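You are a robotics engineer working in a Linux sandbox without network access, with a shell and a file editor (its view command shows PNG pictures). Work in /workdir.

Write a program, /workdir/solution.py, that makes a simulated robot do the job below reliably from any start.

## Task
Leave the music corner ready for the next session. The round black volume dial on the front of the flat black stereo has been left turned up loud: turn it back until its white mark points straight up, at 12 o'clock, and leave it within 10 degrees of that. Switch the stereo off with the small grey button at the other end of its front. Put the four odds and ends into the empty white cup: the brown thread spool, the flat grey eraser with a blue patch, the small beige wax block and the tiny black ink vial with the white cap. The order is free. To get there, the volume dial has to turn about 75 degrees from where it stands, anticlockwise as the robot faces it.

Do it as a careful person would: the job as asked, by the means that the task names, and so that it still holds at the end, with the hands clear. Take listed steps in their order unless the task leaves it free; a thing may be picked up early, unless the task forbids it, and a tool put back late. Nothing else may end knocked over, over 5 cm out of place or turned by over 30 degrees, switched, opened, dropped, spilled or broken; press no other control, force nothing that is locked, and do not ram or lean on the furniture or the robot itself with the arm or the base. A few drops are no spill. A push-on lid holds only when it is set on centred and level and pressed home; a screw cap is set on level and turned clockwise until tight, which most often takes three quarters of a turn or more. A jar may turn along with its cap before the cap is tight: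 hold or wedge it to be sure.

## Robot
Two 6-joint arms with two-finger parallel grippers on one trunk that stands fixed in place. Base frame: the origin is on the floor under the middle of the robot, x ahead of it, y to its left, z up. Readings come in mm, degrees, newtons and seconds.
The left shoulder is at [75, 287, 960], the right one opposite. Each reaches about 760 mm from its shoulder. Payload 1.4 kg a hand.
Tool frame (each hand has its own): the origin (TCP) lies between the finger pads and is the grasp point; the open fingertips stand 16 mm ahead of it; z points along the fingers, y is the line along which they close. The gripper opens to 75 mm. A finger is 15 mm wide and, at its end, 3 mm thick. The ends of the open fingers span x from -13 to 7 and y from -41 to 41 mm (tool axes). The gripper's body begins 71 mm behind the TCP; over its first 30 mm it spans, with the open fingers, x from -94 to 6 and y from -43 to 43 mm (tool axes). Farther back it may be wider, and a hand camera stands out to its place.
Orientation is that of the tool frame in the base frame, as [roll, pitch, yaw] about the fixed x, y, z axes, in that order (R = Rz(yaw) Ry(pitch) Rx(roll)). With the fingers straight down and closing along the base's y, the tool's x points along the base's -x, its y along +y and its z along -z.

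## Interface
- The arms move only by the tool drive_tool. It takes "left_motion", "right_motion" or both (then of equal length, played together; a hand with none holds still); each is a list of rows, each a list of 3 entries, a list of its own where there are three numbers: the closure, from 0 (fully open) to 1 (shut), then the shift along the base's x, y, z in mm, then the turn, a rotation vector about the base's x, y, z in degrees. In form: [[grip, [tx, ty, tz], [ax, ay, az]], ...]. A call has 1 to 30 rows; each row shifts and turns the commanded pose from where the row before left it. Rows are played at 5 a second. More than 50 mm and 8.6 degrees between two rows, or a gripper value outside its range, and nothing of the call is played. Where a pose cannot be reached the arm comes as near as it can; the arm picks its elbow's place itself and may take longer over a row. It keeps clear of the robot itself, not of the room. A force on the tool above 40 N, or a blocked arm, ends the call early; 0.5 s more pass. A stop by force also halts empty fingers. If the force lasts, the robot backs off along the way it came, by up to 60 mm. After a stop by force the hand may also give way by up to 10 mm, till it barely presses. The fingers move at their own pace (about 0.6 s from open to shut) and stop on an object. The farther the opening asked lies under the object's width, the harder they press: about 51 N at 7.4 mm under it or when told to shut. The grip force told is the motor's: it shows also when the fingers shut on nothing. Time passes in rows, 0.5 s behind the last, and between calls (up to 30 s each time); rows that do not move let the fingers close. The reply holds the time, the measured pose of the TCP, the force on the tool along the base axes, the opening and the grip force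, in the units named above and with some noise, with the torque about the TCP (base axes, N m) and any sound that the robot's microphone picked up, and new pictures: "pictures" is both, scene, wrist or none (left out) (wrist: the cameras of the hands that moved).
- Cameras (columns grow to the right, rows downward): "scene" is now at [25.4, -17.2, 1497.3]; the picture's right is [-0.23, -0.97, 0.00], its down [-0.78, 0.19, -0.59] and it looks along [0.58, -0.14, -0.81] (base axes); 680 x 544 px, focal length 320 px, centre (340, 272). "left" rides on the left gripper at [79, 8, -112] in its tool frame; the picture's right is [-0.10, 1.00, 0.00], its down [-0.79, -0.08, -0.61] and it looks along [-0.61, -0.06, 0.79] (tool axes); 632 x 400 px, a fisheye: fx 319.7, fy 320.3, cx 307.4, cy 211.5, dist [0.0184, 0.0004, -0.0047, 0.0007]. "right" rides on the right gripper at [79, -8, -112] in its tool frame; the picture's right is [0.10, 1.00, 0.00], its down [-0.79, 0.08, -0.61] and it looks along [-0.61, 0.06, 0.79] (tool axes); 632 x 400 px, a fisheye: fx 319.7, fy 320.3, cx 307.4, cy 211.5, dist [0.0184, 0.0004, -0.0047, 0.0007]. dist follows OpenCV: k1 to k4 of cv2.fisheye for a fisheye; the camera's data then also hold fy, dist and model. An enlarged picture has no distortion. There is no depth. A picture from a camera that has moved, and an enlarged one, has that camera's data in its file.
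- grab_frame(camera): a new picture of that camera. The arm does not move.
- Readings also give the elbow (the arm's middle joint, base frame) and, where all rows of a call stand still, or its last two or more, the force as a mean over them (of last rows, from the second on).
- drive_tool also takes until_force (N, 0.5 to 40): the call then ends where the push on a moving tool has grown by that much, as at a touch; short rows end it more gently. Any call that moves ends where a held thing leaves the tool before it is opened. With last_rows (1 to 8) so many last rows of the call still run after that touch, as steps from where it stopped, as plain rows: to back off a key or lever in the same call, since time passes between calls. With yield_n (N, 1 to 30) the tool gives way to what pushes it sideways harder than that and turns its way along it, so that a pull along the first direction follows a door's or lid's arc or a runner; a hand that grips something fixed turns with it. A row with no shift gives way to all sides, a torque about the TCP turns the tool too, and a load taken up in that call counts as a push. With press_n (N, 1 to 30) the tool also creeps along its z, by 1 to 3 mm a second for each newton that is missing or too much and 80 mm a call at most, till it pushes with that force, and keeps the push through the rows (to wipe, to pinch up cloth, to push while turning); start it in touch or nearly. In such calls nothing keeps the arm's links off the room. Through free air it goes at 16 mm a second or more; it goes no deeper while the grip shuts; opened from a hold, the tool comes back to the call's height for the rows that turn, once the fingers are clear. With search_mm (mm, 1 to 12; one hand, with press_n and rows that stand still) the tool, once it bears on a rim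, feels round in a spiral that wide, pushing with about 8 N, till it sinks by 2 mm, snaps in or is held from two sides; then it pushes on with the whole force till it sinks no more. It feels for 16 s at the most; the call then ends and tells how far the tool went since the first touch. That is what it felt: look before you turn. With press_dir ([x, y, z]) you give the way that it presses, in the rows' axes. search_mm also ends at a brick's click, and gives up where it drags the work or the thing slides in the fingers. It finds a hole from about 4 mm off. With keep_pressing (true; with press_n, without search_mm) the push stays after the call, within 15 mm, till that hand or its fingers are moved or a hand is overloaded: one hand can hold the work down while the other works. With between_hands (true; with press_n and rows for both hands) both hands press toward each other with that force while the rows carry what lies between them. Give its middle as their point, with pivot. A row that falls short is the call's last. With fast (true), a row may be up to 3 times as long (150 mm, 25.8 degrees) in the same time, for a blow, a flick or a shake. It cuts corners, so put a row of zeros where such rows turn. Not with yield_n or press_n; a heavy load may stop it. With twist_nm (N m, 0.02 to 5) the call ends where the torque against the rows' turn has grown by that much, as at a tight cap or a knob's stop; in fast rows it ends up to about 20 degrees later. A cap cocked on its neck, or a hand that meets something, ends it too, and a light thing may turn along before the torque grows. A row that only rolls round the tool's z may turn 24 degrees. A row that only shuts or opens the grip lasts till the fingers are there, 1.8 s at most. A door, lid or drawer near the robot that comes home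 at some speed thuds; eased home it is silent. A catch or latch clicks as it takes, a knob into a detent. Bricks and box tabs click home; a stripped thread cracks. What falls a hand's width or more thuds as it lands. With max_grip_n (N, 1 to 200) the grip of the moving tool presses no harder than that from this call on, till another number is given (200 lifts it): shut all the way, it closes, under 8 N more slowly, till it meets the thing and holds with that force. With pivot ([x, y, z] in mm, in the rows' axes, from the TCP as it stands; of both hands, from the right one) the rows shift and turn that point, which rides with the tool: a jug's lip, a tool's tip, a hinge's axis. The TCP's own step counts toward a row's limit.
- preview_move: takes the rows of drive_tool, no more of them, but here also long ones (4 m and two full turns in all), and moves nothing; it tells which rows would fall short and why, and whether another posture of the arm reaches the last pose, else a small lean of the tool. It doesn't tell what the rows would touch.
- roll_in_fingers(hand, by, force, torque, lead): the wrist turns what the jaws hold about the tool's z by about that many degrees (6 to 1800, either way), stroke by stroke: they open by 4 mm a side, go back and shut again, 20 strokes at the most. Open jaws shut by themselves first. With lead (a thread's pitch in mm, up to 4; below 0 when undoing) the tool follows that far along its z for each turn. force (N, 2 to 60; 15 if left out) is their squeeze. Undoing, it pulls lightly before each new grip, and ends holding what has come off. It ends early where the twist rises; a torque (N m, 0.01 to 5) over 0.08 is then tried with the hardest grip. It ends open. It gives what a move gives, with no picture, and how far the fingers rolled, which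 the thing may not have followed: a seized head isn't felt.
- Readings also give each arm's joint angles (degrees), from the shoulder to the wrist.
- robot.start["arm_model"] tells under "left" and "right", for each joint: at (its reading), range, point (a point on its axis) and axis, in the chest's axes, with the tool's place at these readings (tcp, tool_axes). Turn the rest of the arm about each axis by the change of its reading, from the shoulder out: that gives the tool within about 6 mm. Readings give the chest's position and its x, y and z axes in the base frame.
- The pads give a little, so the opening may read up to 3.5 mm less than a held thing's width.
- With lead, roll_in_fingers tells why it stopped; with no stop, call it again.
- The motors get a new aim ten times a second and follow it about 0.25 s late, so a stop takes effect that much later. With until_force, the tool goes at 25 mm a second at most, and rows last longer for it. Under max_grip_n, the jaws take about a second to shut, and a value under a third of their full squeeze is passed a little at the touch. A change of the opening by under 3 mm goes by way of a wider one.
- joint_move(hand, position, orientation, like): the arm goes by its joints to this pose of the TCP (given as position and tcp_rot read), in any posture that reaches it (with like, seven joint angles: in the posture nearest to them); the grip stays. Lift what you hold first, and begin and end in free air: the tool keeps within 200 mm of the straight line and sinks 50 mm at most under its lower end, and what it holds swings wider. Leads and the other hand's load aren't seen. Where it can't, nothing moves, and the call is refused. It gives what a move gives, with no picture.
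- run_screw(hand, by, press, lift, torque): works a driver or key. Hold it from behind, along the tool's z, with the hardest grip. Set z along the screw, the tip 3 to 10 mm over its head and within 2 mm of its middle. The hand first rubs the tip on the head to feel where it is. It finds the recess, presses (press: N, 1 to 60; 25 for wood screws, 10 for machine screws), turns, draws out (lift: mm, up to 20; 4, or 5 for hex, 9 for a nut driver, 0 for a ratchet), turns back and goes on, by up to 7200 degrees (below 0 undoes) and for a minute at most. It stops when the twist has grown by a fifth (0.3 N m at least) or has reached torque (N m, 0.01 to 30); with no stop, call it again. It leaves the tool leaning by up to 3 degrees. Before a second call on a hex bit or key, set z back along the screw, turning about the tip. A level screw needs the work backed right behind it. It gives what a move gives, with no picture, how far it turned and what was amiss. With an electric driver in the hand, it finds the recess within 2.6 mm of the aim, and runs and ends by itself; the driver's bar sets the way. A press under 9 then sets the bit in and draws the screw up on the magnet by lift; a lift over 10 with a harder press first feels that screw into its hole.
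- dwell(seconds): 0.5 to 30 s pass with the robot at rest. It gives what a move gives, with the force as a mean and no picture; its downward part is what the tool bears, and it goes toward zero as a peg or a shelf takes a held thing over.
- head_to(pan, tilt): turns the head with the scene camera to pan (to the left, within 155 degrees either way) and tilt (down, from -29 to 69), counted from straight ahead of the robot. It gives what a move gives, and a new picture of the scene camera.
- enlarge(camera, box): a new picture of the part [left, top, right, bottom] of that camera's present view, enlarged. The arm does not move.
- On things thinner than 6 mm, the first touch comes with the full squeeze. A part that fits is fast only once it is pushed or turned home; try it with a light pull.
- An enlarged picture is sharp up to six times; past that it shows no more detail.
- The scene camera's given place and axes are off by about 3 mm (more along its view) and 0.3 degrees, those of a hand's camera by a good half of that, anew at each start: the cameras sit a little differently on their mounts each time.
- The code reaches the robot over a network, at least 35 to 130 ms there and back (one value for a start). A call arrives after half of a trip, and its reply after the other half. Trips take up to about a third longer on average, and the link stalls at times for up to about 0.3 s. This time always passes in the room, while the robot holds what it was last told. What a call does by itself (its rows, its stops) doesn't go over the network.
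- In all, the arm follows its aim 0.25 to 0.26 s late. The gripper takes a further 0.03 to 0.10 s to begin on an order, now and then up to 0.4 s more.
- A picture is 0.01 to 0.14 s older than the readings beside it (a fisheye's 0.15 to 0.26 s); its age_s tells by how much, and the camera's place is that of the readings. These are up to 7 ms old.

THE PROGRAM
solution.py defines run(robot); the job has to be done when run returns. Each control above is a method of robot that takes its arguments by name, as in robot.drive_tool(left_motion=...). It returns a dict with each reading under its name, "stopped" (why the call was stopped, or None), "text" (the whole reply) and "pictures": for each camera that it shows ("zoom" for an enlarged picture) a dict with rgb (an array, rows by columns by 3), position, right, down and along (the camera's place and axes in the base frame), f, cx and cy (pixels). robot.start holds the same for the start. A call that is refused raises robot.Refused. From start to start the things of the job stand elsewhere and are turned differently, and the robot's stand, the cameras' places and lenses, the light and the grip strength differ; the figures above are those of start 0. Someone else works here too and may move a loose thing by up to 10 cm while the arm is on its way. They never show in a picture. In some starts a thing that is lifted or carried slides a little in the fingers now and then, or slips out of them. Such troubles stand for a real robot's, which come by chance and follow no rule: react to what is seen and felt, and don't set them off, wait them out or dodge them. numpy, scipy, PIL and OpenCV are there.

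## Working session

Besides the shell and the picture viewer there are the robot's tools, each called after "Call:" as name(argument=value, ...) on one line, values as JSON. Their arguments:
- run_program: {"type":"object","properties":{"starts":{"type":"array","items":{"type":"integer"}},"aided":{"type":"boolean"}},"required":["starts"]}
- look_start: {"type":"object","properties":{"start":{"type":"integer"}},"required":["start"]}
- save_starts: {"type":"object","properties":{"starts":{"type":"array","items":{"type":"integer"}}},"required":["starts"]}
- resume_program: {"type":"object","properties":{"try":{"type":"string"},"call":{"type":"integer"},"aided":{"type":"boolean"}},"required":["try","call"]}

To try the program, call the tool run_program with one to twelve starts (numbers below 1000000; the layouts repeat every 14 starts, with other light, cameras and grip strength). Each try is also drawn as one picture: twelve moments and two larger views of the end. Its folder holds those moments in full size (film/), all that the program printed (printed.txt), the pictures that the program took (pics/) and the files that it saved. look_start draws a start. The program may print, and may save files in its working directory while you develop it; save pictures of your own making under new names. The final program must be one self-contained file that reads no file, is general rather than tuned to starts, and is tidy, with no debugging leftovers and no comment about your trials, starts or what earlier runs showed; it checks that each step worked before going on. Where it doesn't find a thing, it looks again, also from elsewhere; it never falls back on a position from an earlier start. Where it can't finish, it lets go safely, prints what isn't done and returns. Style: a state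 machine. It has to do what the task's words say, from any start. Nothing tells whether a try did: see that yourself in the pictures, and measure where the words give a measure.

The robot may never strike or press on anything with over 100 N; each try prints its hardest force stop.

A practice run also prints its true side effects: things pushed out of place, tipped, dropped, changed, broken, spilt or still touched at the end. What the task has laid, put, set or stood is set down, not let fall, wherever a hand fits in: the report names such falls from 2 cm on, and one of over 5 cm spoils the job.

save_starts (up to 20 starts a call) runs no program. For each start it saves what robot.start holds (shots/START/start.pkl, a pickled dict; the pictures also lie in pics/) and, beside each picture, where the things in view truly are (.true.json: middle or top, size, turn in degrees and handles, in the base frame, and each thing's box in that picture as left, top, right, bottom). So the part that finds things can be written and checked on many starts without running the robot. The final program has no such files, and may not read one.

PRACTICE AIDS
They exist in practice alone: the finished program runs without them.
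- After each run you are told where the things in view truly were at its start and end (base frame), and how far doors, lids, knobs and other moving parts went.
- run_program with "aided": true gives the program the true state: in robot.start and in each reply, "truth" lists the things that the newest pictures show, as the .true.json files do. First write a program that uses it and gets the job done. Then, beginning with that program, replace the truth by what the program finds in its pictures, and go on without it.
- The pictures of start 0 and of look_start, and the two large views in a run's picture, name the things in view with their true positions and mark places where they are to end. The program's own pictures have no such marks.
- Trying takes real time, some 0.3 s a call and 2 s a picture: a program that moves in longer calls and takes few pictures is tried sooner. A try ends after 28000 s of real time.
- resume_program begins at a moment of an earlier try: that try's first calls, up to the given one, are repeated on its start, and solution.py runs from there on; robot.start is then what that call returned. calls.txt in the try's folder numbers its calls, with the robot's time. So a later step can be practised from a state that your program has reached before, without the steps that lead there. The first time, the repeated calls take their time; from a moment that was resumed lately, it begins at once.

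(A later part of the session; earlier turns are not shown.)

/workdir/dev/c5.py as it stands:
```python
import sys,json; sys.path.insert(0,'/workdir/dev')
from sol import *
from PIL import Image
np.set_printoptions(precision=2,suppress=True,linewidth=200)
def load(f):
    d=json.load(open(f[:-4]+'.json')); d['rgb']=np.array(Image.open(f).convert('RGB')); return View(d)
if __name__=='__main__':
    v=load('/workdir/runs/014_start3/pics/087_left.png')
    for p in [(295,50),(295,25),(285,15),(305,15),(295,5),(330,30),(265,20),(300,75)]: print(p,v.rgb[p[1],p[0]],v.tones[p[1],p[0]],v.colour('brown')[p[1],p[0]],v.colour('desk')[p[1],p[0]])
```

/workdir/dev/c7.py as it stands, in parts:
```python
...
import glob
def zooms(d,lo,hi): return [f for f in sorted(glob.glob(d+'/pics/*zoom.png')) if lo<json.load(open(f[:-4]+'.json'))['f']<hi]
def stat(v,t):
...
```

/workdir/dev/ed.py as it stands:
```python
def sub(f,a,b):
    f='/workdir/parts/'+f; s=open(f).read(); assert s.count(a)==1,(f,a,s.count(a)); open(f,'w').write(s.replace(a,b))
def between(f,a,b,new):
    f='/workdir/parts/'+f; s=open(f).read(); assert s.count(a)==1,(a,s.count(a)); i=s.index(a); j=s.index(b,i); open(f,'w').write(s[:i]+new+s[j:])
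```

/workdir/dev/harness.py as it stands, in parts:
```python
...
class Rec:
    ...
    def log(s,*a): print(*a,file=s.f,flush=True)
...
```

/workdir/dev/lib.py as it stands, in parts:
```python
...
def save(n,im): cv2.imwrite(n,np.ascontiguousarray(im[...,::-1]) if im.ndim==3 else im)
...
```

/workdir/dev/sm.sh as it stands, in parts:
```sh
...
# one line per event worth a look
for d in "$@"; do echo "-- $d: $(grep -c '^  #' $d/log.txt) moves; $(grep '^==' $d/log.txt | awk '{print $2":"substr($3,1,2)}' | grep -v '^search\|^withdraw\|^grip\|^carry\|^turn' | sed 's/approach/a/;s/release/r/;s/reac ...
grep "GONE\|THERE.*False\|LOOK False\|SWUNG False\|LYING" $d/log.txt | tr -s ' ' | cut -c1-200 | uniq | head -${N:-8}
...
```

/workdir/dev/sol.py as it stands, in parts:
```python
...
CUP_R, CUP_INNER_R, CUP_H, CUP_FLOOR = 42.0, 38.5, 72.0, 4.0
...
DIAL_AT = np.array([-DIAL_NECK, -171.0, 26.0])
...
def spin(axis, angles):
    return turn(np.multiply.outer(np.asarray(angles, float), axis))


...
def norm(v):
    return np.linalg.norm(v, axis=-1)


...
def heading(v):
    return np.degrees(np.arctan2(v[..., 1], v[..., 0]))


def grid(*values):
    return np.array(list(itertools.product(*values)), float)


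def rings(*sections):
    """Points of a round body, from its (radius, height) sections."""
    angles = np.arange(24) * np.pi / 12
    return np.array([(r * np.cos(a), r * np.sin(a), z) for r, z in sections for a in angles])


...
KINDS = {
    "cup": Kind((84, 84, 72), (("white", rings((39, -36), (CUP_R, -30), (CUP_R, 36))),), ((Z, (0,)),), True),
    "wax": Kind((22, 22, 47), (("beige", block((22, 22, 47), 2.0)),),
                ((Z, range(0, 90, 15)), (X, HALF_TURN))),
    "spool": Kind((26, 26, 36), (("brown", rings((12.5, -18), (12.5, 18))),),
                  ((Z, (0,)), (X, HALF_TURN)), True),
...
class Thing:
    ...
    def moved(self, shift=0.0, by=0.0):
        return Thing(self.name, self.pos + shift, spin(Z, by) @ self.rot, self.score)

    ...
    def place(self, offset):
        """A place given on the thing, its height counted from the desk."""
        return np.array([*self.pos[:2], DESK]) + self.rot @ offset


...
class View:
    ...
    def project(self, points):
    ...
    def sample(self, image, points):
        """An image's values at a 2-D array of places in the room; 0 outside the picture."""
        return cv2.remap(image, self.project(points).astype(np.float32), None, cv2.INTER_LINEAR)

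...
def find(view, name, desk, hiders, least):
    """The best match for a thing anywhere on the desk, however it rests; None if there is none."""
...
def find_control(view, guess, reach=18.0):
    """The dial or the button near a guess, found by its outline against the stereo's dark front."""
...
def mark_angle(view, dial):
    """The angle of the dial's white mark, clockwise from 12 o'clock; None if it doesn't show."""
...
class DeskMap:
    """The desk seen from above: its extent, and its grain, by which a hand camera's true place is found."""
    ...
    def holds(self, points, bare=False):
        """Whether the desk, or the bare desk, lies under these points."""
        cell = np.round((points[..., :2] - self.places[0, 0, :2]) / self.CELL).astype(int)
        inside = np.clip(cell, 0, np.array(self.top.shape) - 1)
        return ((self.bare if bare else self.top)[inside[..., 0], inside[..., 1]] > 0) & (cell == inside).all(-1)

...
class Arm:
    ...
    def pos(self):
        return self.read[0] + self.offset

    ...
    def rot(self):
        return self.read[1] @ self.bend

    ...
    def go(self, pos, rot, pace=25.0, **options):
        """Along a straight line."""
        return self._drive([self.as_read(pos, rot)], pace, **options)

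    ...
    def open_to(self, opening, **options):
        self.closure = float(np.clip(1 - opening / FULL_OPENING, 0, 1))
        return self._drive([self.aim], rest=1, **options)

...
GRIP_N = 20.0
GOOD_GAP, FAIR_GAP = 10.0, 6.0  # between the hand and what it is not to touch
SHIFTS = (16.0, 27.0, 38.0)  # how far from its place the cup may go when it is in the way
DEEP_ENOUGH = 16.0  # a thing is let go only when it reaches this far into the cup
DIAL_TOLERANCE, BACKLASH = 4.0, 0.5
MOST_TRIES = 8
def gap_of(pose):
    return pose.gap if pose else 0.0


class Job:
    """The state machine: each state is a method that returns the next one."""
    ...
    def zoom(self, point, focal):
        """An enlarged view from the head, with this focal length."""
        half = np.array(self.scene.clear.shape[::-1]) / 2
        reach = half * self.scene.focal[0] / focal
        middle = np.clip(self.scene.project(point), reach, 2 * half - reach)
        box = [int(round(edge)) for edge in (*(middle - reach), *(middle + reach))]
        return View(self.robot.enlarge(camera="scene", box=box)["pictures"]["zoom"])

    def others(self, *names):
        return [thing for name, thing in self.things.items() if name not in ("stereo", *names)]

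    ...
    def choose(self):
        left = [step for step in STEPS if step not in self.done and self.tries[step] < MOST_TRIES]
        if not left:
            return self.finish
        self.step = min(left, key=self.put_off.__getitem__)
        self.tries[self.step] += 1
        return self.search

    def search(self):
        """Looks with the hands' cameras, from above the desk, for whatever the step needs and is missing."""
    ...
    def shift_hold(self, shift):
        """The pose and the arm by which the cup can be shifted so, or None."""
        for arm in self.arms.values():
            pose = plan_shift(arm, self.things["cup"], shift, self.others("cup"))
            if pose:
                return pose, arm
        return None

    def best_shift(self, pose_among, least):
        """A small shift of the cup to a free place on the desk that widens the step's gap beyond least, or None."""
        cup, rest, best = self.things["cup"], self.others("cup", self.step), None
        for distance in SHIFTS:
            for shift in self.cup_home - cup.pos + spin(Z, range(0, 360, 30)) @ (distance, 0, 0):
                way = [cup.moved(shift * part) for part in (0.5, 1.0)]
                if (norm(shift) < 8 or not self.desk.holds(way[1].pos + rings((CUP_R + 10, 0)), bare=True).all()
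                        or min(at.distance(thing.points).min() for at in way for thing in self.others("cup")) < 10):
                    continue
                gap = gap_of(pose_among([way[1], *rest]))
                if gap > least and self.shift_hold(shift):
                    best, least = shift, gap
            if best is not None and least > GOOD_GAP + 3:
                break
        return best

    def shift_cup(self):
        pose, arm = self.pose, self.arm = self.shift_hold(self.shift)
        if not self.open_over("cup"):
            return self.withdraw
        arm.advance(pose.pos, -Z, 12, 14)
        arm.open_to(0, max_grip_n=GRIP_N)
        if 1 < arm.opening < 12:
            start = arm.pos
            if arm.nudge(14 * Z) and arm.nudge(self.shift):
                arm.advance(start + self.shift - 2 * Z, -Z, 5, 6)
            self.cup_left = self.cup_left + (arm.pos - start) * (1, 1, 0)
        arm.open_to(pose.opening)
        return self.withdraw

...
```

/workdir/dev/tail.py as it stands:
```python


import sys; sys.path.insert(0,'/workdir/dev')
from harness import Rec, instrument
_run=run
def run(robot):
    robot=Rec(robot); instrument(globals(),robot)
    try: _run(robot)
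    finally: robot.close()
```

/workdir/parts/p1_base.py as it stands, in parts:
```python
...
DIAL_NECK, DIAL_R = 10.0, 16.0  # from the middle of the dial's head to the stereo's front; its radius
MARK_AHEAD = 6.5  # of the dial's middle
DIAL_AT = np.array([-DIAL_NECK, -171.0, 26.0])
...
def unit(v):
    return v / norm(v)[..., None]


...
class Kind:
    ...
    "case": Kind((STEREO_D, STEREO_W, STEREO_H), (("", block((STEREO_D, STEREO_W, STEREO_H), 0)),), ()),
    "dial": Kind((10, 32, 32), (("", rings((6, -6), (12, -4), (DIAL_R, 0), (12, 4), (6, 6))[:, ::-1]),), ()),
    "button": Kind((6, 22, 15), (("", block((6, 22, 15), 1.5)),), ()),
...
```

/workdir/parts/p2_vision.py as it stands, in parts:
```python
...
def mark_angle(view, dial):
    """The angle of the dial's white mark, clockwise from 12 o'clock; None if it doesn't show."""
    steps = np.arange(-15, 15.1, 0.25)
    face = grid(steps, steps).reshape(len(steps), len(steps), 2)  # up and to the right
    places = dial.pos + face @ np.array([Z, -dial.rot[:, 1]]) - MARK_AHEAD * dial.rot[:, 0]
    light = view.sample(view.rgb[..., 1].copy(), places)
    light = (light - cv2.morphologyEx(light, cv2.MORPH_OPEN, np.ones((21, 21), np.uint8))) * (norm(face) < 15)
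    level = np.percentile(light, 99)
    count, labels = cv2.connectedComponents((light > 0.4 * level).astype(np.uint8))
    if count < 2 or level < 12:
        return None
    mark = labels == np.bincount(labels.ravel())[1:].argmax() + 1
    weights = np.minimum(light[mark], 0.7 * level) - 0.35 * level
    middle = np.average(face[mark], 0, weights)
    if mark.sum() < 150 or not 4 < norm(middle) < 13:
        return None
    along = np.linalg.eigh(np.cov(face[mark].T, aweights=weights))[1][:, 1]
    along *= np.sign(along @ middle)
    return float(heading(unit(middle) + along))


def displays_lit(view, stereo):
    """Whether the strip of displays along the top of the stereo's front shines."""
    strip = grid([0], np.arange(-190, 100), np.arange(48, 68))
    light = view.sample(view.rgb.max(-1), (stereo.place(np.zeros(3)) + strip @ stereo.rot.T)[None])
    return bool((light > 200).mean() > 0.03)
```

View /workdir/runs/017_start113/film.png

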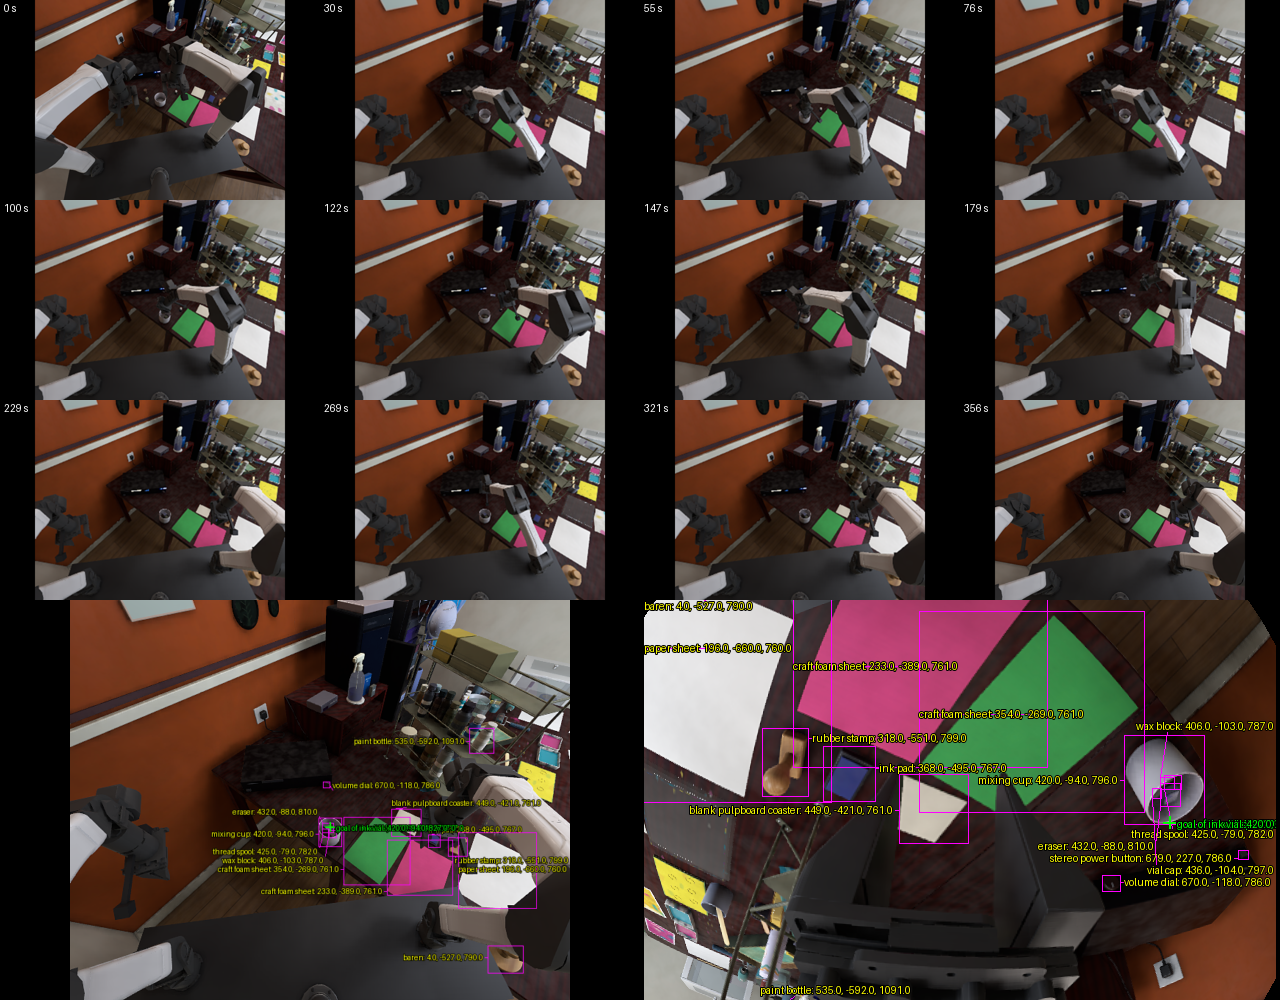

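```bash
cd /workdir; for s in 113 127; do awk '/== press/{p=1} p' runs/017_start$s/log.txt | tr -s ' ' | cut -c1-150 | tail -16 | head -12; done; for s in 113 127 130 131 133 138; do echo $s; grep "SWUNG\|^SURVEY\|== reach_dial\|PLAN dial" runs/017_start$s/log.txt | awk '/reach_dial/{p=1} p' | sed 's/SURVEY.*angle/ANGLE/; s/SWUNG True.*w / /' | tr -s ' ' | cut -c1-80 | tr '\n' ';' | cut -c1-700; echo; done
```

```text
 #244 l n1 g1.00 d[ 3. -1. -1.2] -> [646.1 223.8 793.2] w0.0 G0.0 F[-4.9 1.3 3.4] 
 #245 l n1 g1.00 d[ 3. -0.1 -2.3] -> [649. 223.6 790.6] w0.0 G0.0 F[-4.6 1.6 2.8] 
 #246 l n1 g1.00 d[ 3. 0. -0.3] -> [652.3 223.1 792.1] w0.0 G0.0 F[-3.4 1.5 2.3] 
 #247 l n1 g1.00 d[ 3. 0.4 -1.5] -> [655. 223. 790.1] w0.0 G0.0 F[-5.5 1.9 3.6] 
 #248 l n1 g1.00 d[3. 0.4 0. ] -> [658.2 222.7 790.7] w0.0 G0.0 F[-3.7 0.4 3.8] 
 #249 l n1 g1.00 d[ 3. 0.7 -0.4] -> [660.8 222.4 790.8] w0.0 G0.1 F[-4.5 1. 2.6] 
 #250 l n1 g1.00 d[ 3. 0.9 -0.5] -> [664.3 223.2 789.6] w0.0 G0.1 F[-5.9 0.8 3.3] 
 #251 l n1 g1.00 d[3. 0.2 0.4] -> [666. 223.3 790. ] w0.0 G0.0 F[-7.4 0.5 3.4] heard: click
ADVANCED miss [-9.5 -0.2 -0.1] lag [-1.5 -2. 5.6] 
 #252 l n4 g1.00 d[-25. 0.2 20. ] -> [641.6 226.4 795.9] w0.0 G0.1 F[ 5.9 0.3 -5.1] 
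== withdraw button call 252
 #253 l n8 g1.00 d[-0.9 0.9 81.5] -> [642.7 227.1 881.3] w0.0 G0.0 F[-1. -0.1 -0.7] 
 #243 l n1 g1.00 d[ 0. 0. -15.] -> [647.9 221. 793.9] w0.2 G0.2 F[-3.2 0.8 3.6] 
SETTLED [-0.5 2.6 1.8]
 #244 l n1 g1.00 d[ 3. -1.9 -1.3] -> [651.7 219.3 795.6] w0.2 G0.0 F[-3.3 1.3 2. ] 
 #245 l n1 g1.00 d[ 3. -0.6 -2.6] -> [654.8 217.9 792.4] w0.2 G0.0 F[-3.6 2.6 2.7] 
 #246 l n1 g1.00 d[ 3. 0.5 -0.2] -> [658.4 217.2 793.6] w0.2 G0.1 F[-5.2 2.4 3.8] 
 #247 l n1 g1.00 d[ 3. 1. -1.1] -> [660.4 217.6 792.5] w0.2 G0.0 F[-3.8 0.9 2.4] 
 #248 l n1 g1.00 d[ 3. 0.7 -0.3] -> [664.2 217.5 793.7] w0.2 G0.1 F[-3.5 0.7 2.3] 
 #249 l n1 g1.00 d[ 3. 0.8 -1.2] -> [666.1 217.6 793.5] w0.2 G0.0 F[-7.3 1. 2.9] heard: click
ADVANCED miss [-14.3 -1.1 1.4] lag [-0.3 -1.5 8.1] 
 #250 l n4 g1.00 d[-25. -0.2 20. ] -> [641.3 220.3 797.8] w0.2 G0.0 F[ 5.3 -1.1 -4.4] 
== withdraw button call 250
 #251 l n8 g1.00 d[-0.1 1.5 82.5] -> [643. 220.1 882.2] w0.2 G0.0 F[ 4.5 -0.8 -3.5] 
113
PLAN dial reach_dial right [ 657.2 -115.4 793.3] [-0. 48. 0.] gap 23 open 45 ;== reach_dial dial call 159; 31.6 ['60.0']; 45.4 ['61.6']; 31.6 ['48.4']; 45.8 ['48.4']; 31.7 ['35.2']; 45.5 ['35.2']; 31.4 ['22.2']; 45.3 ['22.2']; 31.9 ['9.1'];ANGLE 8.2 ['eraser', 'spool', 'vial', 'wax'];PLAN dial reach_dial right [ 657.4 -115.3 793.3] [-0. 48. 0.] gap 24 open 45 ;== reach_dial dial call 210; 31.5 ['1.4'];ANGLE 0.7 ['dial', 'eraser', 'spool', 'vial', 'wax'];ANGLE 1.0 ['button', 'dial', 'eraser', 'spool', 'vial', 'wax'];

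127
PLAN dial reach_dial right [ 668. -116.1 793.3] [ 0. 48. 0.] gap 27 open 45 ;== reach_dial dial call 158; 31.6 ['59.6']; 45.7 ['74.2']; 31.6 ['58.0']; 45.4 ['58.0']; 31.5 ['44.2']; 45.4 ['44.2']; 31.6 ['30.7']; 45.8 ['30.7']; 31.5 ['17.4'];ANGLE 16.4 ['eraser', 'spool', 'vial', 'wax'];PLAN dial reach_dial right [ 667.8 -116. 793.3] [ 0. 48. 0.] gap 27 open 45 ;== reach_dial dial call 209; 31.4 ['0.6'];ANGLE -0.0 ['dial', 'eraser', 'spool', 'vial', 'wax'];ANGLE 0.1 ['button', 'dial', 'eraser', 'spool', 'vial', 'wax'];

130
PLAN dial reach_dial right [ 652. -117. 792.5] [ -9. 53. -12.] gap 14 open 45 ;== reach_dial dial call 183; 30.6 ['58.7']; 45.0 ['58.7']; 30.8 ['44.7']; 44.9 ['44.7']; 30.9 ['30.5']; 45.1 ['30.5']; 31.0 ['18.1'];ANGLE 13.1 ['eraser', 'spool', 'vial', 'wax'];PLAN dial reach_dial right [ 651.3 -116.8 792.5] [ -9. 53. -12.] gap 14 open 45 ;== reach_dial dial call 228; 31.2 ['5.4'];ANGLE 2.3 ['dial', 'eraser', 'spool', 'vial', 'wax'];ANGLE 2.4 ['button', 'dial', 'eraser', 'spool', 'vial', 'wax'];

131
PLAN dial reach_dial right [ 698.1 -153.8 793.2] [ 0. 48. 6.] gap 18 open 45 ;== reach_dial dial call 158; 31.1 ['61.3']; 45.2 ['61.5']; 31.3 ['47.8']; 45.3 ['47.8']; 31.6 ['33.7']; 44.6 ['33.7']; 31.6 ['19.7']; 44.6 ['19.7']; 31.3 ['6.0'];ANGLE 4.5 ['eraser', 'spool', 'vial', 'wax'];PLAN dial reach_dial right [ 698. -153.9 793.2] [ 0. 48. 6.] gap 18 open 45 ;== reach_dial dial call 209; 31.6 ['1.7'];ANGLE 0.2 ['dial', 'eraser', 'spool', 'vial', 'wax'];ANGLE 0.9 ['button', 'dial', 'eraser', 'spool', 'vial', 'wax'];

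133
PLAN dial reach_dial right [ 683.6 -156.6 792.1] [ 7. 56. 36.] gap 12 open 45 ;== reach_dial dial call 220; 31.0 ['60.6']; 45.3 ['61.1']; 31.2 ['46.2']; 45.5 ['44.4']; 31.6 ['28.8']; 45.4 ['26.4']; 31.4 ['11.6']; 45.5 ['12.1']; 31.5 ['-2.6'];ANGLE -4.4 ['eraser', 'spool', 'vial', 'wax'];PLAN dial reach_dial right [ 683.4 -156.6 792.1] [ 7. 56. 36.] gap 12 open 45 ;== reach_dial dial call 270; 31.1 ['0.6'];ANGLE -0.3 ['dial', 'eraser', 'spool', 'vial', 'wax'];ANGLE -1.7 ['button', 'dial', 'eraser', 'spool', 'vial', 'wax'];

138
PLAN dial reach_dial right [ 697.5 -153.2 792.5] [ -9. 53. -12.] gap 13 open 45 ;== reach_dial dial call 183; 30.9 ['60.5']; 44.9 ['60.5']; 30.9 ['47.1']; 45.2 ['47.2']; 31.3 ['33.8']; 45.0 ['33.8']; 31.0 ['20.2']; 45.1 ['20.3']; 30.7 ['6.6'];ANGLE 5.9 ['eraser', 'spool', 'vial', 'wax'];PLAN dial reach_dial right [ 697.8 -153.1 792.5] [ -9. 53. -12.] gap 13 open 45 ;== reach_dial dial call 235; 30.4 ['1.1'];ANGLE -0.2 ['dial', 'eraser', 'spool', 'vial', 'wax'];ANGLE -0.1 ['button', 'dial', 'eraser', 'spool', 'vial', 'wax'];
```

```bash
cd /workdir; for d in runs/01[4-7]*; do echo -n "${d#runs/}: "; grep "^SURVEY\|^TRUTH" $d/log.txt | sed 's/SURVEY.*angle \([^ ]*\).*/\1/; s/TRUTH.*now \(.*\))/\1/' | paste - - | awk '{printf "%s%.1f ", ($2<70?"("$2")":""), $1-$2}'; echo; done
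```

```text
014_start0: -2.0 -2.1 -1.9 -2.0 -2.2 -1.9 -3.8 (10.1)-1.6 (2.4)-1.5 (2.4)-0.8 
014_start3: -0.6 0.4 -0.7 -0.3 -0.7 -0.6 -2.1 -1.2 -1.2 -2.2 -0.7 (66.2)-1.3 (1.1)-1.5 (1.1)-0.8 
014_start7: -0.2 -0.7 -2.5 -0.6 -1.9 0.2 (-1.7)-1.6 (-1.7)-0.6 
015_start101: -0.3 -0.3 -0.4 -0.5 -0.6 0.1 (3.2)-1.0 (3.2)-0.9 
015_start102: -1.1 -0.3 -1.2 -0.6 -0.9 -0.6 -0.8 (10.8)-1.2 (1.8)-1.0 (1.8)-0.8 
015_start103: 1.0 1.1 1.2 1.2 0.8 (-0.6)-0.4 (-0.6)-0.2 
015_start104: -1.3 -0.1 0.4 0.9 -0.2 (1.6)-1.0 (1.6)-1.1 
015_start106: -0.1 -0.1 0.4 -0.7 -0.1 -0.4 -0.2 1.5 0.1 (1.3)-0.6 (1.3)-1.3 
015_start107: -2.3 -1.5 -1.2 -1.8 -2.2 -2.0 -2.0 (11.4)-1.5 (2.3)-1.6 (2.3)-1.7 
015_start108: -2.4 -0.5 -0.7 -0.5 -0.9 -0.8 (4.8)-1.8 (4.8)-1.2 
015_start110: -0.7 0.1 -0.9 0.1 0.4 0.3 (7.4)-1.4 (1.7)-1.3 (1.7)-0.8 
016_start106: -1.0 -0.1 0.2 -0.6 0.2 -0.6 (2.6)-1.3 (2.6)-1.0 
016_start112: -1.0 -0.7 -2.0 -0.8 -1.0 -2.7 -10.5 -2.4 -1.5 (10.3)-2.1 (2.4)-2.3 (2.4)-1.7 
016_start113: -2.3 -3.2 -2.0 -3.8 -3.1 (7.8)-1.5 (1.6)-2.0 (1.6)-0.5 (1.6)-1.0 (1.6)-0.7 (1.6)-1.5 (1.6)-1.2 (1.6)-1.1 (1.6)-1.5 (1.6)-1.0 (1.6)-1.0 (1.6)-1.2 (1.6)-1.3 (1.6)-1.4 (1.6)-0.7 
016_start115: -0.3 -0.2 -0.9 -0.5 -0.1 (1.0)-1.7 (1.0)-1.1 
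016_start118: -0.4 -1.6 0.8 0.7 -0.5 0.6 (-13.4)-1.3 (1.5)-1.4 (1.5)-2.1 
016_start121: -0.2 -0.8 -1.8 -1.5 -1.3 -1.4 (8.6)-1.4 (1.9)-1.0 (1.9)-0.6 
016_start123: -1.3 -1.5 0.8 -0.8 0.5 (12.5)-2.1 (2.2)-2.0 (2.2)-1.4 
016_start125: 0.1 0.6 -0.8 -1.1 -1.1 0.6 (7.0)-0.8 (1.5)-1.7 (1.5)0.1 
017_start113: -1.9 -4.5 -2.9 -3.7 -2.2 (9.1)-0.9 (1.4)-0.7 (1.4)-0.4 
017_start127: 0.3 1.2 0.5 -0.1 -0.1 (17.4)-1.0 (0.6)-0.6 (0.6)-0.5 
017_start128: 0.7 -0.4 0.1 -0.1 0.0 (4.4)-1.4 (4.4)-0.3 
017_start130: -10.6 -10.8 -10.9 -10.1 -9.5 -9.2 (18.0)-4.9 (5.4)-3.1 (5.4)-3.0 
017_start131: 0.2 -0.2 -1.1 -0.4 1.1 (6.0)-1.5 (1.7)-1.5 (1.7)-0.8 
017_start133: -2.7 -75.0 -75.0 -75.0 -0.9 -1.2 -1.8 (-2.6)-1.8 (0.8)-1.1 (0.8)-2.5 
017_start136: 1.4 1.3 0.8 1.5 2.0 2.2 (2.5)-1.1 (2.5)-1.0 
017_start138: -0.8 -0.8 -0.9 -0.6 -0.5 -1.2 (6.7)-0.8 (1.1)-1.3 (1.1)-1.2 
```

```bash
cd /workdir/dev; grep "^SURVEY" ../runs/017_start130/log.txt | cut -c1-60 | sed -n '1p;7,9p'; cat > c10.py <<'E'
from c7 import *
ims=[]
for d,ks in (('017_start130',(0,6,7)),('017_start113',(1,5,6)),('016_start112',(0,6,10))):
    d='/workdir/runs/'+d; W=zooms(d,600,800); allz=sorted(glob.glob(d+'/pics/*zoom.png'))
    for k in ks:
        v=load(W[k]); desk=DeskMap(v); st=find(v,'stereo',desk,[],0.4); g=Thing('dial',st.place(DIAL_AT),st.rot)
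        z=load(allz[allz.index(W[k])+1]); f=find_control(z,g); print(d[-3:],k,g.pos,f.pos,f.score,mark_angle(z,f),heading(st.rot[:,0]))
        c=z.project(f.pos); im=cv2.getRectSubPix(z.rgb,(140,140),tuple(c)); im=cv2.resize(255*(im/255)**0.5,None,fx=2.5,fy=2.5).astype(np.uint8)
        for t,col in ((g,(255,0,0)),(f,(0,255,0))):
            cv2.polylines(im,[cv2.convexHull(((z.project(t.points)-c+70)*2.5).astype(np.int32))],True,col,1)
        ims.append(im)
Image.fromarray(np.vstack([np.hstack(ims[i:i+3]) for i in range(0,len(ims),3)])).save('o.png')
E
python3 c10.py
```

```text
SURVEY stereo[675.  45.]0.57 dial[ 663. -120.]0.50 cup[ 529.
SURVEY stereo[676.  50.]0.58 dial[ 662. -120.]0.50 cup[ 530.
SURVEY stereo[676.  48.]0.58 dial[ 663. -120.]0.49 cup[ 531.
SURVEY stereo[677.  49.]0.73 dial[ 663. -120.]0.50 cup[ 531.
130 0 [ 665.34 -125.58  786.  ] [ 662.84 -119.87  786.  ] 0.49972665309906006 64.35555948231676 0.0
130 6 [ 666.27 -121.05  786.  ] [ 662.42 -119.74  786.  ] 0.4979122281074524 13.12477099315931 0.125
130 7 [ 664.8  -123.01  786.  ] [ 662.67 -119.9   786.  ] 0.4865034520626068 2.305002276893246 -0.25
113 1 [ 666.   -119.01  786.  ] [ 664.07 -115.45  786.  ] 0.5141493082046509 70.51872061524733 -0.125
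113 5 [ 666.33 -115.93  786.  ] [ 664.44 -115.35  786.  ] 0.5059651136398315 8.184087819831744 -0.125
113 6 [ 665.23 -114.71  786.  ] [ 664.29 -115.39  786.  ] 0.5076072812080383 0.7323712101870097 -0.5
112 0 [ 710.71 -155.95  786.  ] [ 709.38 -157.14  786.  ] 0.4941976070404053 74.04813830078166 0.7500000000000001
112 6 [ 709.65 -154.4   786.  ] [ 706.79 -157.35  786.  ] 0.5494150519371033 64.52562259247853 0.5
112 10 [ 712.12 -153.21  786.  ] [ 709.28 -157.22  786.  ] 0.4823513925075531 0.12129441035235536 1.0
```

View /workdir/dev/o.png

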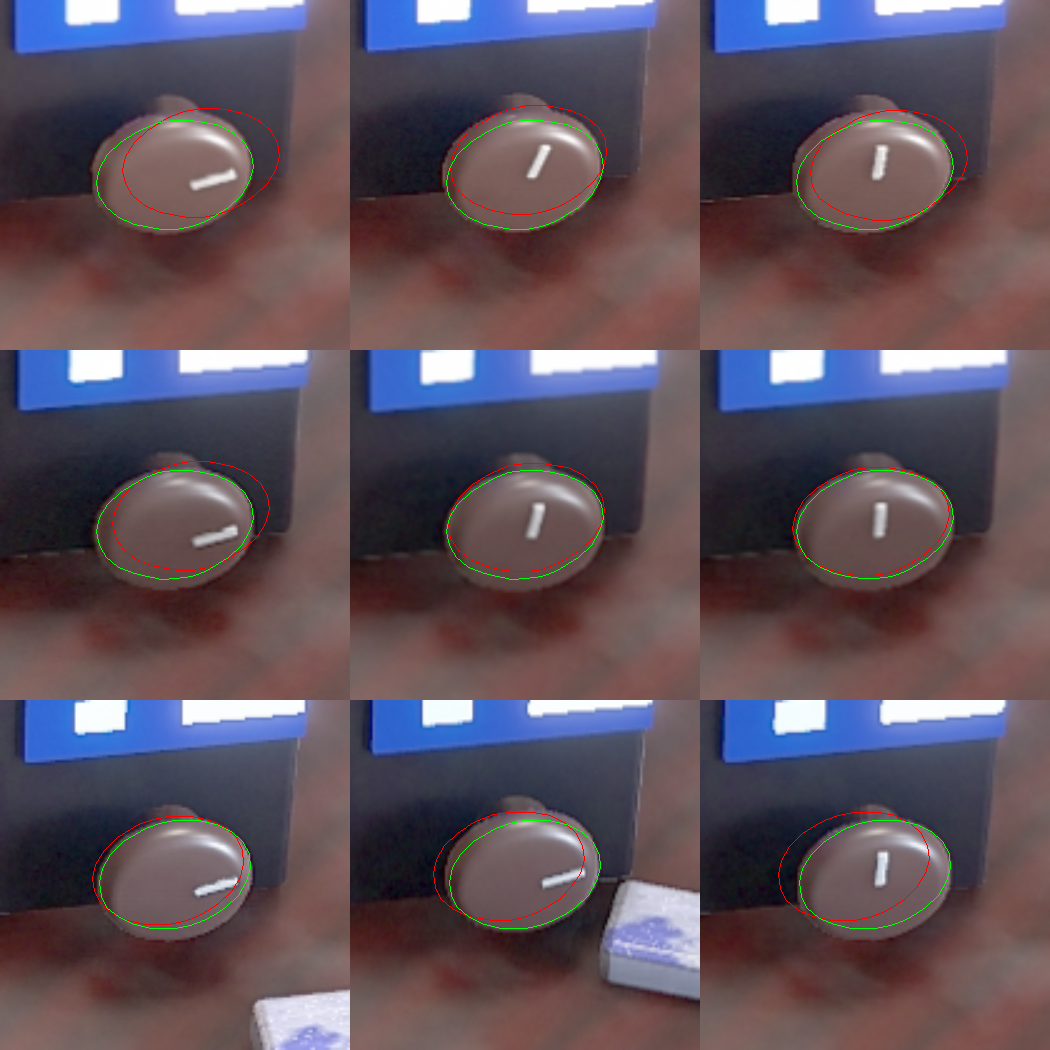

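```bash
cd /workdir/dev; cat > c11.py <<'E'
from c7 import *
import re,pickle,os,sol
if not os.path.exists('dials.pkl'):
  S=[]
  for d in sorted(glob.glob('/workdir/runs/01[4-7]*')):
    W=zooms(d,600,800); allz=sorted(glob.glob(d+'/pics/*zoom.png'))
    T=[l for l in open(d+'/log.txt') if l.startswith('TRUTH')]; SV=[l for l in open(d+'/log.txt') if l.startswith('SURVEY')]
    if len(T)!=len(W): print('skip',d,len(T),len(W)); continue
    seen=set()
    for k in range(len(W)):
        m=re.search(r'dial\(T\[(.*?)\] now (.*?)\)',T[k]); pos=np.array(m[1].split(),float); ang=float(m[2])
        if (ang,k>2) in seen: continue
        seen.add((ang,k>2))
        v=load(W[k]); desk=DeskMap(v); st=find(v,'stereo',desk,[],0.4); g=Thing('dial',st.place(DIAL_AT),st.rot)
        cb=None
        m=re.search(r'spool\[(.*?)\]',SV[0]); m2=re.search(r'spool\(T\[(.*?)\]',T[0]); m3=re.search(r'vial\[(.*?)\]',SV[0]); m4=re.search(r'vial\(T\[(.*?)\]',T[0])
        cb=np.mean([np.array(a[1].split(),float)-np.array(b[1].split(),float)[:2] for a,b in ((m,m2),(m3,m4)) if a and b],0)
        S.append((d[-12:],allz[allz.index(W[k])+1],g.pos,g.rot,pos,ang,cb))
  pickle.dump(S,open('dials.pkl','wb'))
S=pickle.load(open('dials.pkl','rb')); V=[load(s[1]) for s in S]; print(len(S))
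def parts(view,dial,ahead):
    steps = np.arange(-17, 17.1, 0.25)
    face = grid(steps, steps).reshape(len(steps), len(steps), 2)
    places = dial.pos + face @ np.array([Z, -dial.rot[:, 1]]) - ahead * dial.rot[:, 0]
    light = view.sample(view.rgb[..., 1].copy(), places)
    light = (light - cv2.morphologyEx(light, cv2.MORPH_OPEN, np.ones((21, 21), np.uint8))) * (norm(face) < 15)
    level = np.percentile(light, 99)
    count, labels = cv2.connectedComponents((light > 0.4 * level).astype(np.uint8))
    mark = labels == np.bincount(labels.ravel())[1:].argmax() + 1
    weights = np.minimum(light[mark], 0.7 * level) - 0.35 * level
    middle = np.average(face[mark], 0, weights)
    along = np.linalg.eigh(np.cov(face[mark].T, aweights=weights))[1][:, 1]
    along *= np.sign(along @ middle)
    return heading(middle),heading(along),norm(middle),mark.sum()
for t in (0,8,9,10,11):
    if t:
        a=np.radians(np.arange(-75,76,15)); KINDS['dial'].parts=(('',rings(*zip(16*np.cos(a),t*np.sin(a)))[:,::-1]),)
    F=[find_control(v,Thing('dial',s[2],s[3])) for v,s in zip(V,S)]
    E=np.array([(f.pos-s[4])[:2]-s[6] for f,s in zip(F,S)]); ok=np.array([f.score for f in F])>0.25
    print('t',t,'score',np.percentile([f.score for f in F],(0,10,50)),'pos err',np.percentile(E[ok],(0,10,50,90,100),0).T.ravel())
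    ang=np.array([s[5] for s in S])
    for ahead in ((6.5,) if not t else (8,9,10,11)):
        P=np.array([parts(v,f,ahead) for v,f in zip(V,F)])
        for nm,m in (('hi',ang>50),('lo',ang<20)):
            print('   ',ahead,nm,'mid',np.percentile(P[m,0]-ang[m],(0,10,50,90,100)).round(1),'along',np.percentile(P[m,1]-ang[m],(0,10,50,90,100)).round(1),'r',np.percentile(P[m,2],(10,50,90)).round(1))
E
python3 c11.py
```

```text
98
t 0 score [0.37 0.49 0.5 ] pos err [-4.58 -3.73 -1.22  0.34  1.55 -1.3  -0.95  0.05  0.84  1.55]
    6.5 hi mid [-24.6  -4.6   0.3   2.5   5.2] along [-106.    -2.8   -1.5   -0.2    0.6] r [7.7 7.9 8.2]
    6.5 lo mid [-9.8 -3.2 -2.  -0.8  0.1] along [-1.9 -1.2 -0.8  0.   0.3] r [7.8 8.2 8.8]
t 8 score [0.37 0.65 0.68] pos err [-5.4  -4.48 -2.79 -1.17 -0.05 -1.3  -0.96  0.09  0.74  1.53]
    8 hi mid [-174.6  -23.4  -21.   -19.   -18.3] along [-210.4   -2.8   -1.5   -0.2    0.6] r [8.4 8.8 9. ]
    8 lo mid [-10.9  -7.7  -5.6  -3.4  -1.7] along [-1.6 -0.5  0.1  0.7  1. ] r [10.4 10.6 10.7]
    9 hi mid [-160.6  -29.5  -27.3  -24.7  -23.6] along [-205.5   -2.8   -1.5   -0.1    0.6] r [8.9 9.3 9.6]
    9 lo mid [-13.1  -9.5  -6.7  -4.1  -1.3] along [-1.9 -0.5  0.1  1.   1.5] r [10.9 11.1 11.3]
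    10 hi mid [-155.1  -34.8  -32.8  -29.9  -28.1] along [-209.7   -2.8   -1.5   -0.1    0.6] r [ 9.5  9.8 10.3]
    10 lo mid [-15.  -11.1  -7.6  -4.8  -0.9] along [-2.9 -0.9  0.   1.2  1.6] r [11.4 11.6 11.8]
    11 hi mid [-149.1  -39.6  -37.6  -34.5  -32.3] along [-210.3   -2.5   -1.5   -0.1    0.6] r [10.2 10.5 11. ]
    11 lo mid [-170.3  -13.8   -8.5   -5.4   -0.6] along [ -3.6  -1.1   0.5   1.9 102.5] r [11.9 12.1 12.3]
t 9 score [0.37 0.64 0.68] pos err [-5.59 -4.45 -2.79 -1.28 -0.2  -1.22 -0.95  0.12  0.76  1.55]
    8 hi mid [-169.1  -23.   -21.2  -19.3  -18.5] along [-205.2   -2.8   -1.5   -0.2    0.6] r [8.4 8.8 9. ]
    8 lo mid [-9.6 -7.7 -5.3 -3.4 -1.2] along [-1.9 -0.5  0.1  0.8  0.9] r [10.4 10.6 10.7]
    9 hi mid [-164.9  -29.   -27.4  -25.   -23.6] along [-209.5   -2.8   -1.5   -0.1    0.6] r [8.9 9.3 9.6]
    9 lo mid [-11.8  -9.5  -6.3  -4.1  -0.8] along [-2.4 -0.9  0.1  0.9  1.3] r [10.9 11.1 11.2]
    10 hi mid [-155.   -34.4  -32.8  -30.1  -28.1] along [-209.8   -2.8   -1.5   -0.1    0.6] r [ 9.5  9.9 10.3]
    10 lo mid [-13.9 -11.1  -7.2  -4.8  -0.4] along [-2.6 -0.9  0.1  1.2  1.6] r [11.4 11.6 11.8]
    11 hi mid [-140.8  -39.1  -37.5  -34.7  -32.3] along [-206.6   -2.5   -1.2   -0.2    0.6] r [10.2 10.6 11. ]
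    11 lo mid [-171.1  -13.8   -8.3   -5.4   -0. ] along [ -4.   -1.1   0.3   1.9 102.4] r [11.9 12.1 12.3]
t 10 score [0.36 0.59 0.66] pos err [-6.18 -4.57 -2.78 -1.28 -0.19 -1.2  -0.87  0.16  0.74  1.58]
    8 hi mid [-165.3  -22.3  -20.6  -18.9  -18.5] along [-209.6   -2.8   -1.5   -0.2    0.6] r [8.5 8.8 9.1]
    8 lo mid [-8.7 -7.6 -4.9 -3.2 -0.7] along [-1.9 -0.5  0.   0.8  1. ] r [10.4 10.6 10.7]
    9 hi mid [-153.4  -28.4  -26.8  -24.8  -23.6] along [-206.2   -2.8   -1.5   -0.2    0.6] r [9.  9.3 9.6]
    9 lo mid [-10.9  -9.4  -6.1  -3.8  -0.3] along [-2.4 -0.7 -0.   0.9  1.2] r [10.9 11.1 11.2]
    10 hi mid [-150.2  -33.7  -32.3  -29.9  -28.1] along [-209.9   -2.8   -1.5   -0.1    0.6] r [ 9.6  9.9 10.3]
    10 lo mid [-13.  -11.   -7.1  -4.5   0.1] along [-2.6 -0.9  0.2  1.1  1.6] r [11.4 11.6 11.8]
    11 hi mid [-146.4  -38.6  -37.1  -34.5  -32.3] along [-210.1   -2.4   -1.4   -0.1    0.6] r [10.2 10.6 10.9]
    11 lo mid [-14.9 -12.6  -8.   -5.2   0.3] along [-4.  -1.5  0.2  1.5  2.6] r [11.9 12.1 12.3]
t 11 score [0.35 0.54 0.61] pos err [-6.6  -4.33 -2.51 -1.11 -0.19 -1.14 -0.84  0.22  0.85  1.57]
    8 hi mid [-167.9  -21.1  -19.3  -17.2  -15.6] along [-210.2   -2.8   -1.5   -0.1    0.7] r [8.3 8.8 9. ]
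    8 lo mid [-8.2 -6.8 -4.5 -3.  -0.8] along [-1.8 -0.5  0.   0.4  1.2] r [10.3 10.5 10.6]
    9 hi mid [-155.7  -27.   -25.4  -23.4  -21.9] along [-210.    -2.9   -1.5   -0.2    0.7] r [8.8 9.3 9.6]
    9 lo mid [-10.1  -8.7  -5.6  -3.7  -0.5] along [-1.5 -0.6 -0.   0.8  1.2] r [10.8 11.  11.1]
    10 hi mid [-143.   -32.4  -30.9  -29.2  -27.1] along [-206.6   -2.8   -1.5   -0.2    0.6] r [ 9.3  9.8 10.2]
    10 lo mid [-11.8 -10.3  -6.6  -4.3  -0.1] along [-2.5 -1.   0.2  1.1  1.5] r [11.3 11.5 11.6]
    11 hi mid [-140.7  -37.3  -35.8  -34.2  -31.4] along [-210.3   -2.4   -1.4   -0.2    0.5] r [10.  10.5 10.8]
    11 lo mid [-13.6 -11.9  -7.5  -4.9   0.2] along [-3.5 -1.2  0.3  1.4  2.6] r [11.8 12.  12.1]
```

```bash
cd /workdir/dev; python3 - <<'E'
from ed import *
sub('p1_base.py','''    "dial": Kind((10, 32, 32), (("", rings((6, -6), (12, -4), (DIAL_R, 0), (12, 4), (6, 6))[:, ::-1]),), ()),''',
'''    "dial": Kind((10, 32, 32), (("", rings(*DIAL_SECTIONS)[:, ::-1]),), ()),''')
sub('p1_base.py','''MARK_AHEAD = 6.5''','''DIAL_SECTIONS = [(DIAL_R * np.cos(a), 8.5 * np.sin(a) - 1.5) for a in np.radians(range(-75, 76, 15))]
MARK_AHEAD = 6.5''')
between('p2_vision.py','''    if mark.sum() < 150 or not''','def displays_lit','''    if mark.sum() < 150 or not 4 < norm(middle) < 13:
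        return None
    spread, axes = np.linalg.eigh(np.cov(face[mark].T, aweights=weights))
    outward = axes[:, 1] @ unit(middle)
    if spread[1] < 5 * spread[0] or abs(outward) < 0.85:  # the mark is a line that runs out from the middle
        return None
    return float(heading(axes[:, 1] * outward))


''')
E
sh build.sh; cat > c12.py <<'E'
from c7 import *
import pickle
S=pickle.load(open('dials.pkl','rb')); V=[load(s[1]) for s in S]
F=[find_control(v,Thing('dial',s[2],s[3])) for v,s in zip(V,S)]
E=np.array([(f.pos-s[4])[:2]-s[6] for f,s in zip(F,S)]); print(np.percentile(E,(0,10,50,90,100),0).T.ravel())
A=[mark_angle(v,f) for v,f in zip(V,F)]
for s,a,f in zip(S,A,F):
    if a is None or abs(a-s[5])>2.5 or f.score<0.55: print(s[0],s[5],a,f.score)
print(np.percentile([a-s[5] for s,a in zip(S,A) if a is not None and s[5]<20],(0,10,50,90,100)))
E
python3 c12.py
```

```text
[-4.01 -2.97 -1.26  0.3   1.32 -1.21 -0.94  0.09  0.77  1.45]
s/014_start3 66.2 63.208931967357344 0.7093461155891418
015_start103 75.0 72.34890128486474 0.6757604479789734
015_start104 75.0 72.3620891232636 0.7136613130569458
015_start106 75.0 72.24384690470605 0.6921473145484924
015_start106 75.0 71.80353987942127 0.7091037631034851
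015_start107 75.0 72.4170611732218 0.6954208612442017
015_start110 75.0 71.85322967034458 0.6735735535621643
016_start106 75.0 72.25395658532469 0.7166303396224976
016_start106 75.0 71.81812987477996 0.7083994746208191
016_start125 75.0 72.29862961160298 0.671910285949707
017_start133 75.0 None 0.3673979938030243
[-2.14 -1.18 -0.79 -0.13  0.27]
```

```bash
cd /workdir/dev; python3 - <<'E'
from ed import *
sub('p6_job.py','''SHIFTS = (16.0, 27.0, 38.0)  # how far from its place the cup may go when it is in the way
''','''SHIFTS = (16.0, 27.0, 38.0, 60.0, 85.0)  # how far from its place the cup may go when it is in the way
NEAR_HOME = 43.0  # from farther off it is put back at the end
''')
sub('p6_job.py','''        if not left:
            return self.finish
        self.step''','''        if not left:
            return self.return_cup
        self.step''')
between('p6_job.py','''    def best_shift''','''    def shift_cup''','''    def free_way(self, shift):
        """Whether the cup can go so far without meeting anything, and then stands well on the bare desk."""
        way = [self.things["cup"].moved(shift * part) for part in (0.4, 0.7, 1.0)]
        return (self.desk.holds(way[-1].pos + rings((CUP_R + 10, 0)), bare=True).all()
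                and all(at.distance(thing.points).min() > 10 for at in way for thing in self.others("cup")))

    def best_shift(self, pose_among, least):
        """A small shift of the cup that widens the step's gap beyond least, or None."""
        cup, rest, best = self.things["cup"], self.others("cup", self.step), None
        for distance in SHIFTS:
            if least > (FAIR_GAP if distance > NEAR_HOME else GOOD_GAP + 3):
                break
            for shift in self.cup_home - cup.pos + spin(Z, range(0, 360, 30)) @ (distance, 0, 0):
                if norm(shift) > 8 and self.free_way(shift):
                    gap = gap_of(pose_among([cup.moved(shift), *rest]))
                    if gap > least and self.shift_hold(shift):
                        best, least = shift, gap
        return best

    def return_cup(self):
        """At the end, brings the cup back near its place if it had to go far."""
        self.tries["cup"] += 1
        if "cup" not in self.things or self.tries["cup"] > MOST_TRIES:
            return self.finish
        back = self.cup_home - self.things["cup"].pos
        if norm(back) > NEAR_HOME:
            for short in (10, 20, 30):
                self.shift = back - short * unit(back)
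                if self.free_way(self.shift) and self.shift_hold(self.shift):
                    return self.shift_cup
            print("The cup could not be put back.")
        return self.finish

''')
E
sh build.sh; cat pl4.py | head -40; cat > tail_drop.py <<'E'

# practice only: lets each thing fall once on its way to the cup
_carry=Job.carry
def carry(self):
    import random
    seen=self.__dict__.setdefault('dropped',set())
    if self.step not in seen:
        seen.add(self.step); a=self.arm
        rng=random.Random(int(abs(a.pos[0])*1000))
        to=(self.things['cup'].pos-a.pos)*(1,1,0)*rng.uniform(0.1,0.75)
        a.go(a.pos+to,a.rot); a.open_to(a.opening+14); a.open_to(0,max_grip_n=GRIP_N)
        self.robot.log('DROPPED',self.step,a.pos)
    return _carry(self)
Job.carry=carry
E
cd ..; cat dev/sol.py dev/tail_drop.py dev/tail.py > solution.py
```

```text
from pl import *
import pickle
class D:
    def holds(s,p): return p[...,0]-p[...,1]>370
for s in map(int,sys.argv[1].split(',')):
    T=world(s); j=Job.__new__(Job); j.arms={'right':A,'left':L}; j.things=T; j.desk=D(); j.cup_home=T['cup'].pos; j.put_off=Counter(); j.close_up=lambda n:0; j.tries=Counter(); taken=[]; line=f'{s:2d} '; t0=time.time()
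    for j.step in STEPS:
        r=j.plan()
        while r.__name__=='shift_cup':
            line+=f'|SHIFT{j.shift[:2]}'; T["cup"]=T["cup"].moved(j.shift); r=j.plan()
        p=j.pose
        if r.__name__=='postpone': line+='|POSTPONE'
        if p is None: line+=f'|{j.step} NONE'; continue
        line+=f'|{j.step[:2]}{j.arm.side[0]}{ang(p.rot)}g{p.gap:.0f}'
        if j.step in ODDS:
            t=T.pop(j.step); j.arm.load=held(t,p.pos,p.rot,p.width); q=plan_place(j.arm,p.width,T['cup'],taken,j.others('cup'))
            if q is None: line+=' NOPLACE'; continue
            P=carried(j.arm.load.points,q.pos,q.rot); spot=(P.mean(0)-T['cup'].pos)*(1,1,0); taken.append((spot,t.kind.size[0]/2+1,t.kind.size[2]))
            line+=f'>{ang(q.rot)}r{norm(spot):.0f}@{heading(spot):.0f}f{P[:,2].min()-764:.0f}'
    print(line.replace('[ ','['),f'{time.time()-t0:.0f}s',flush=True)
```

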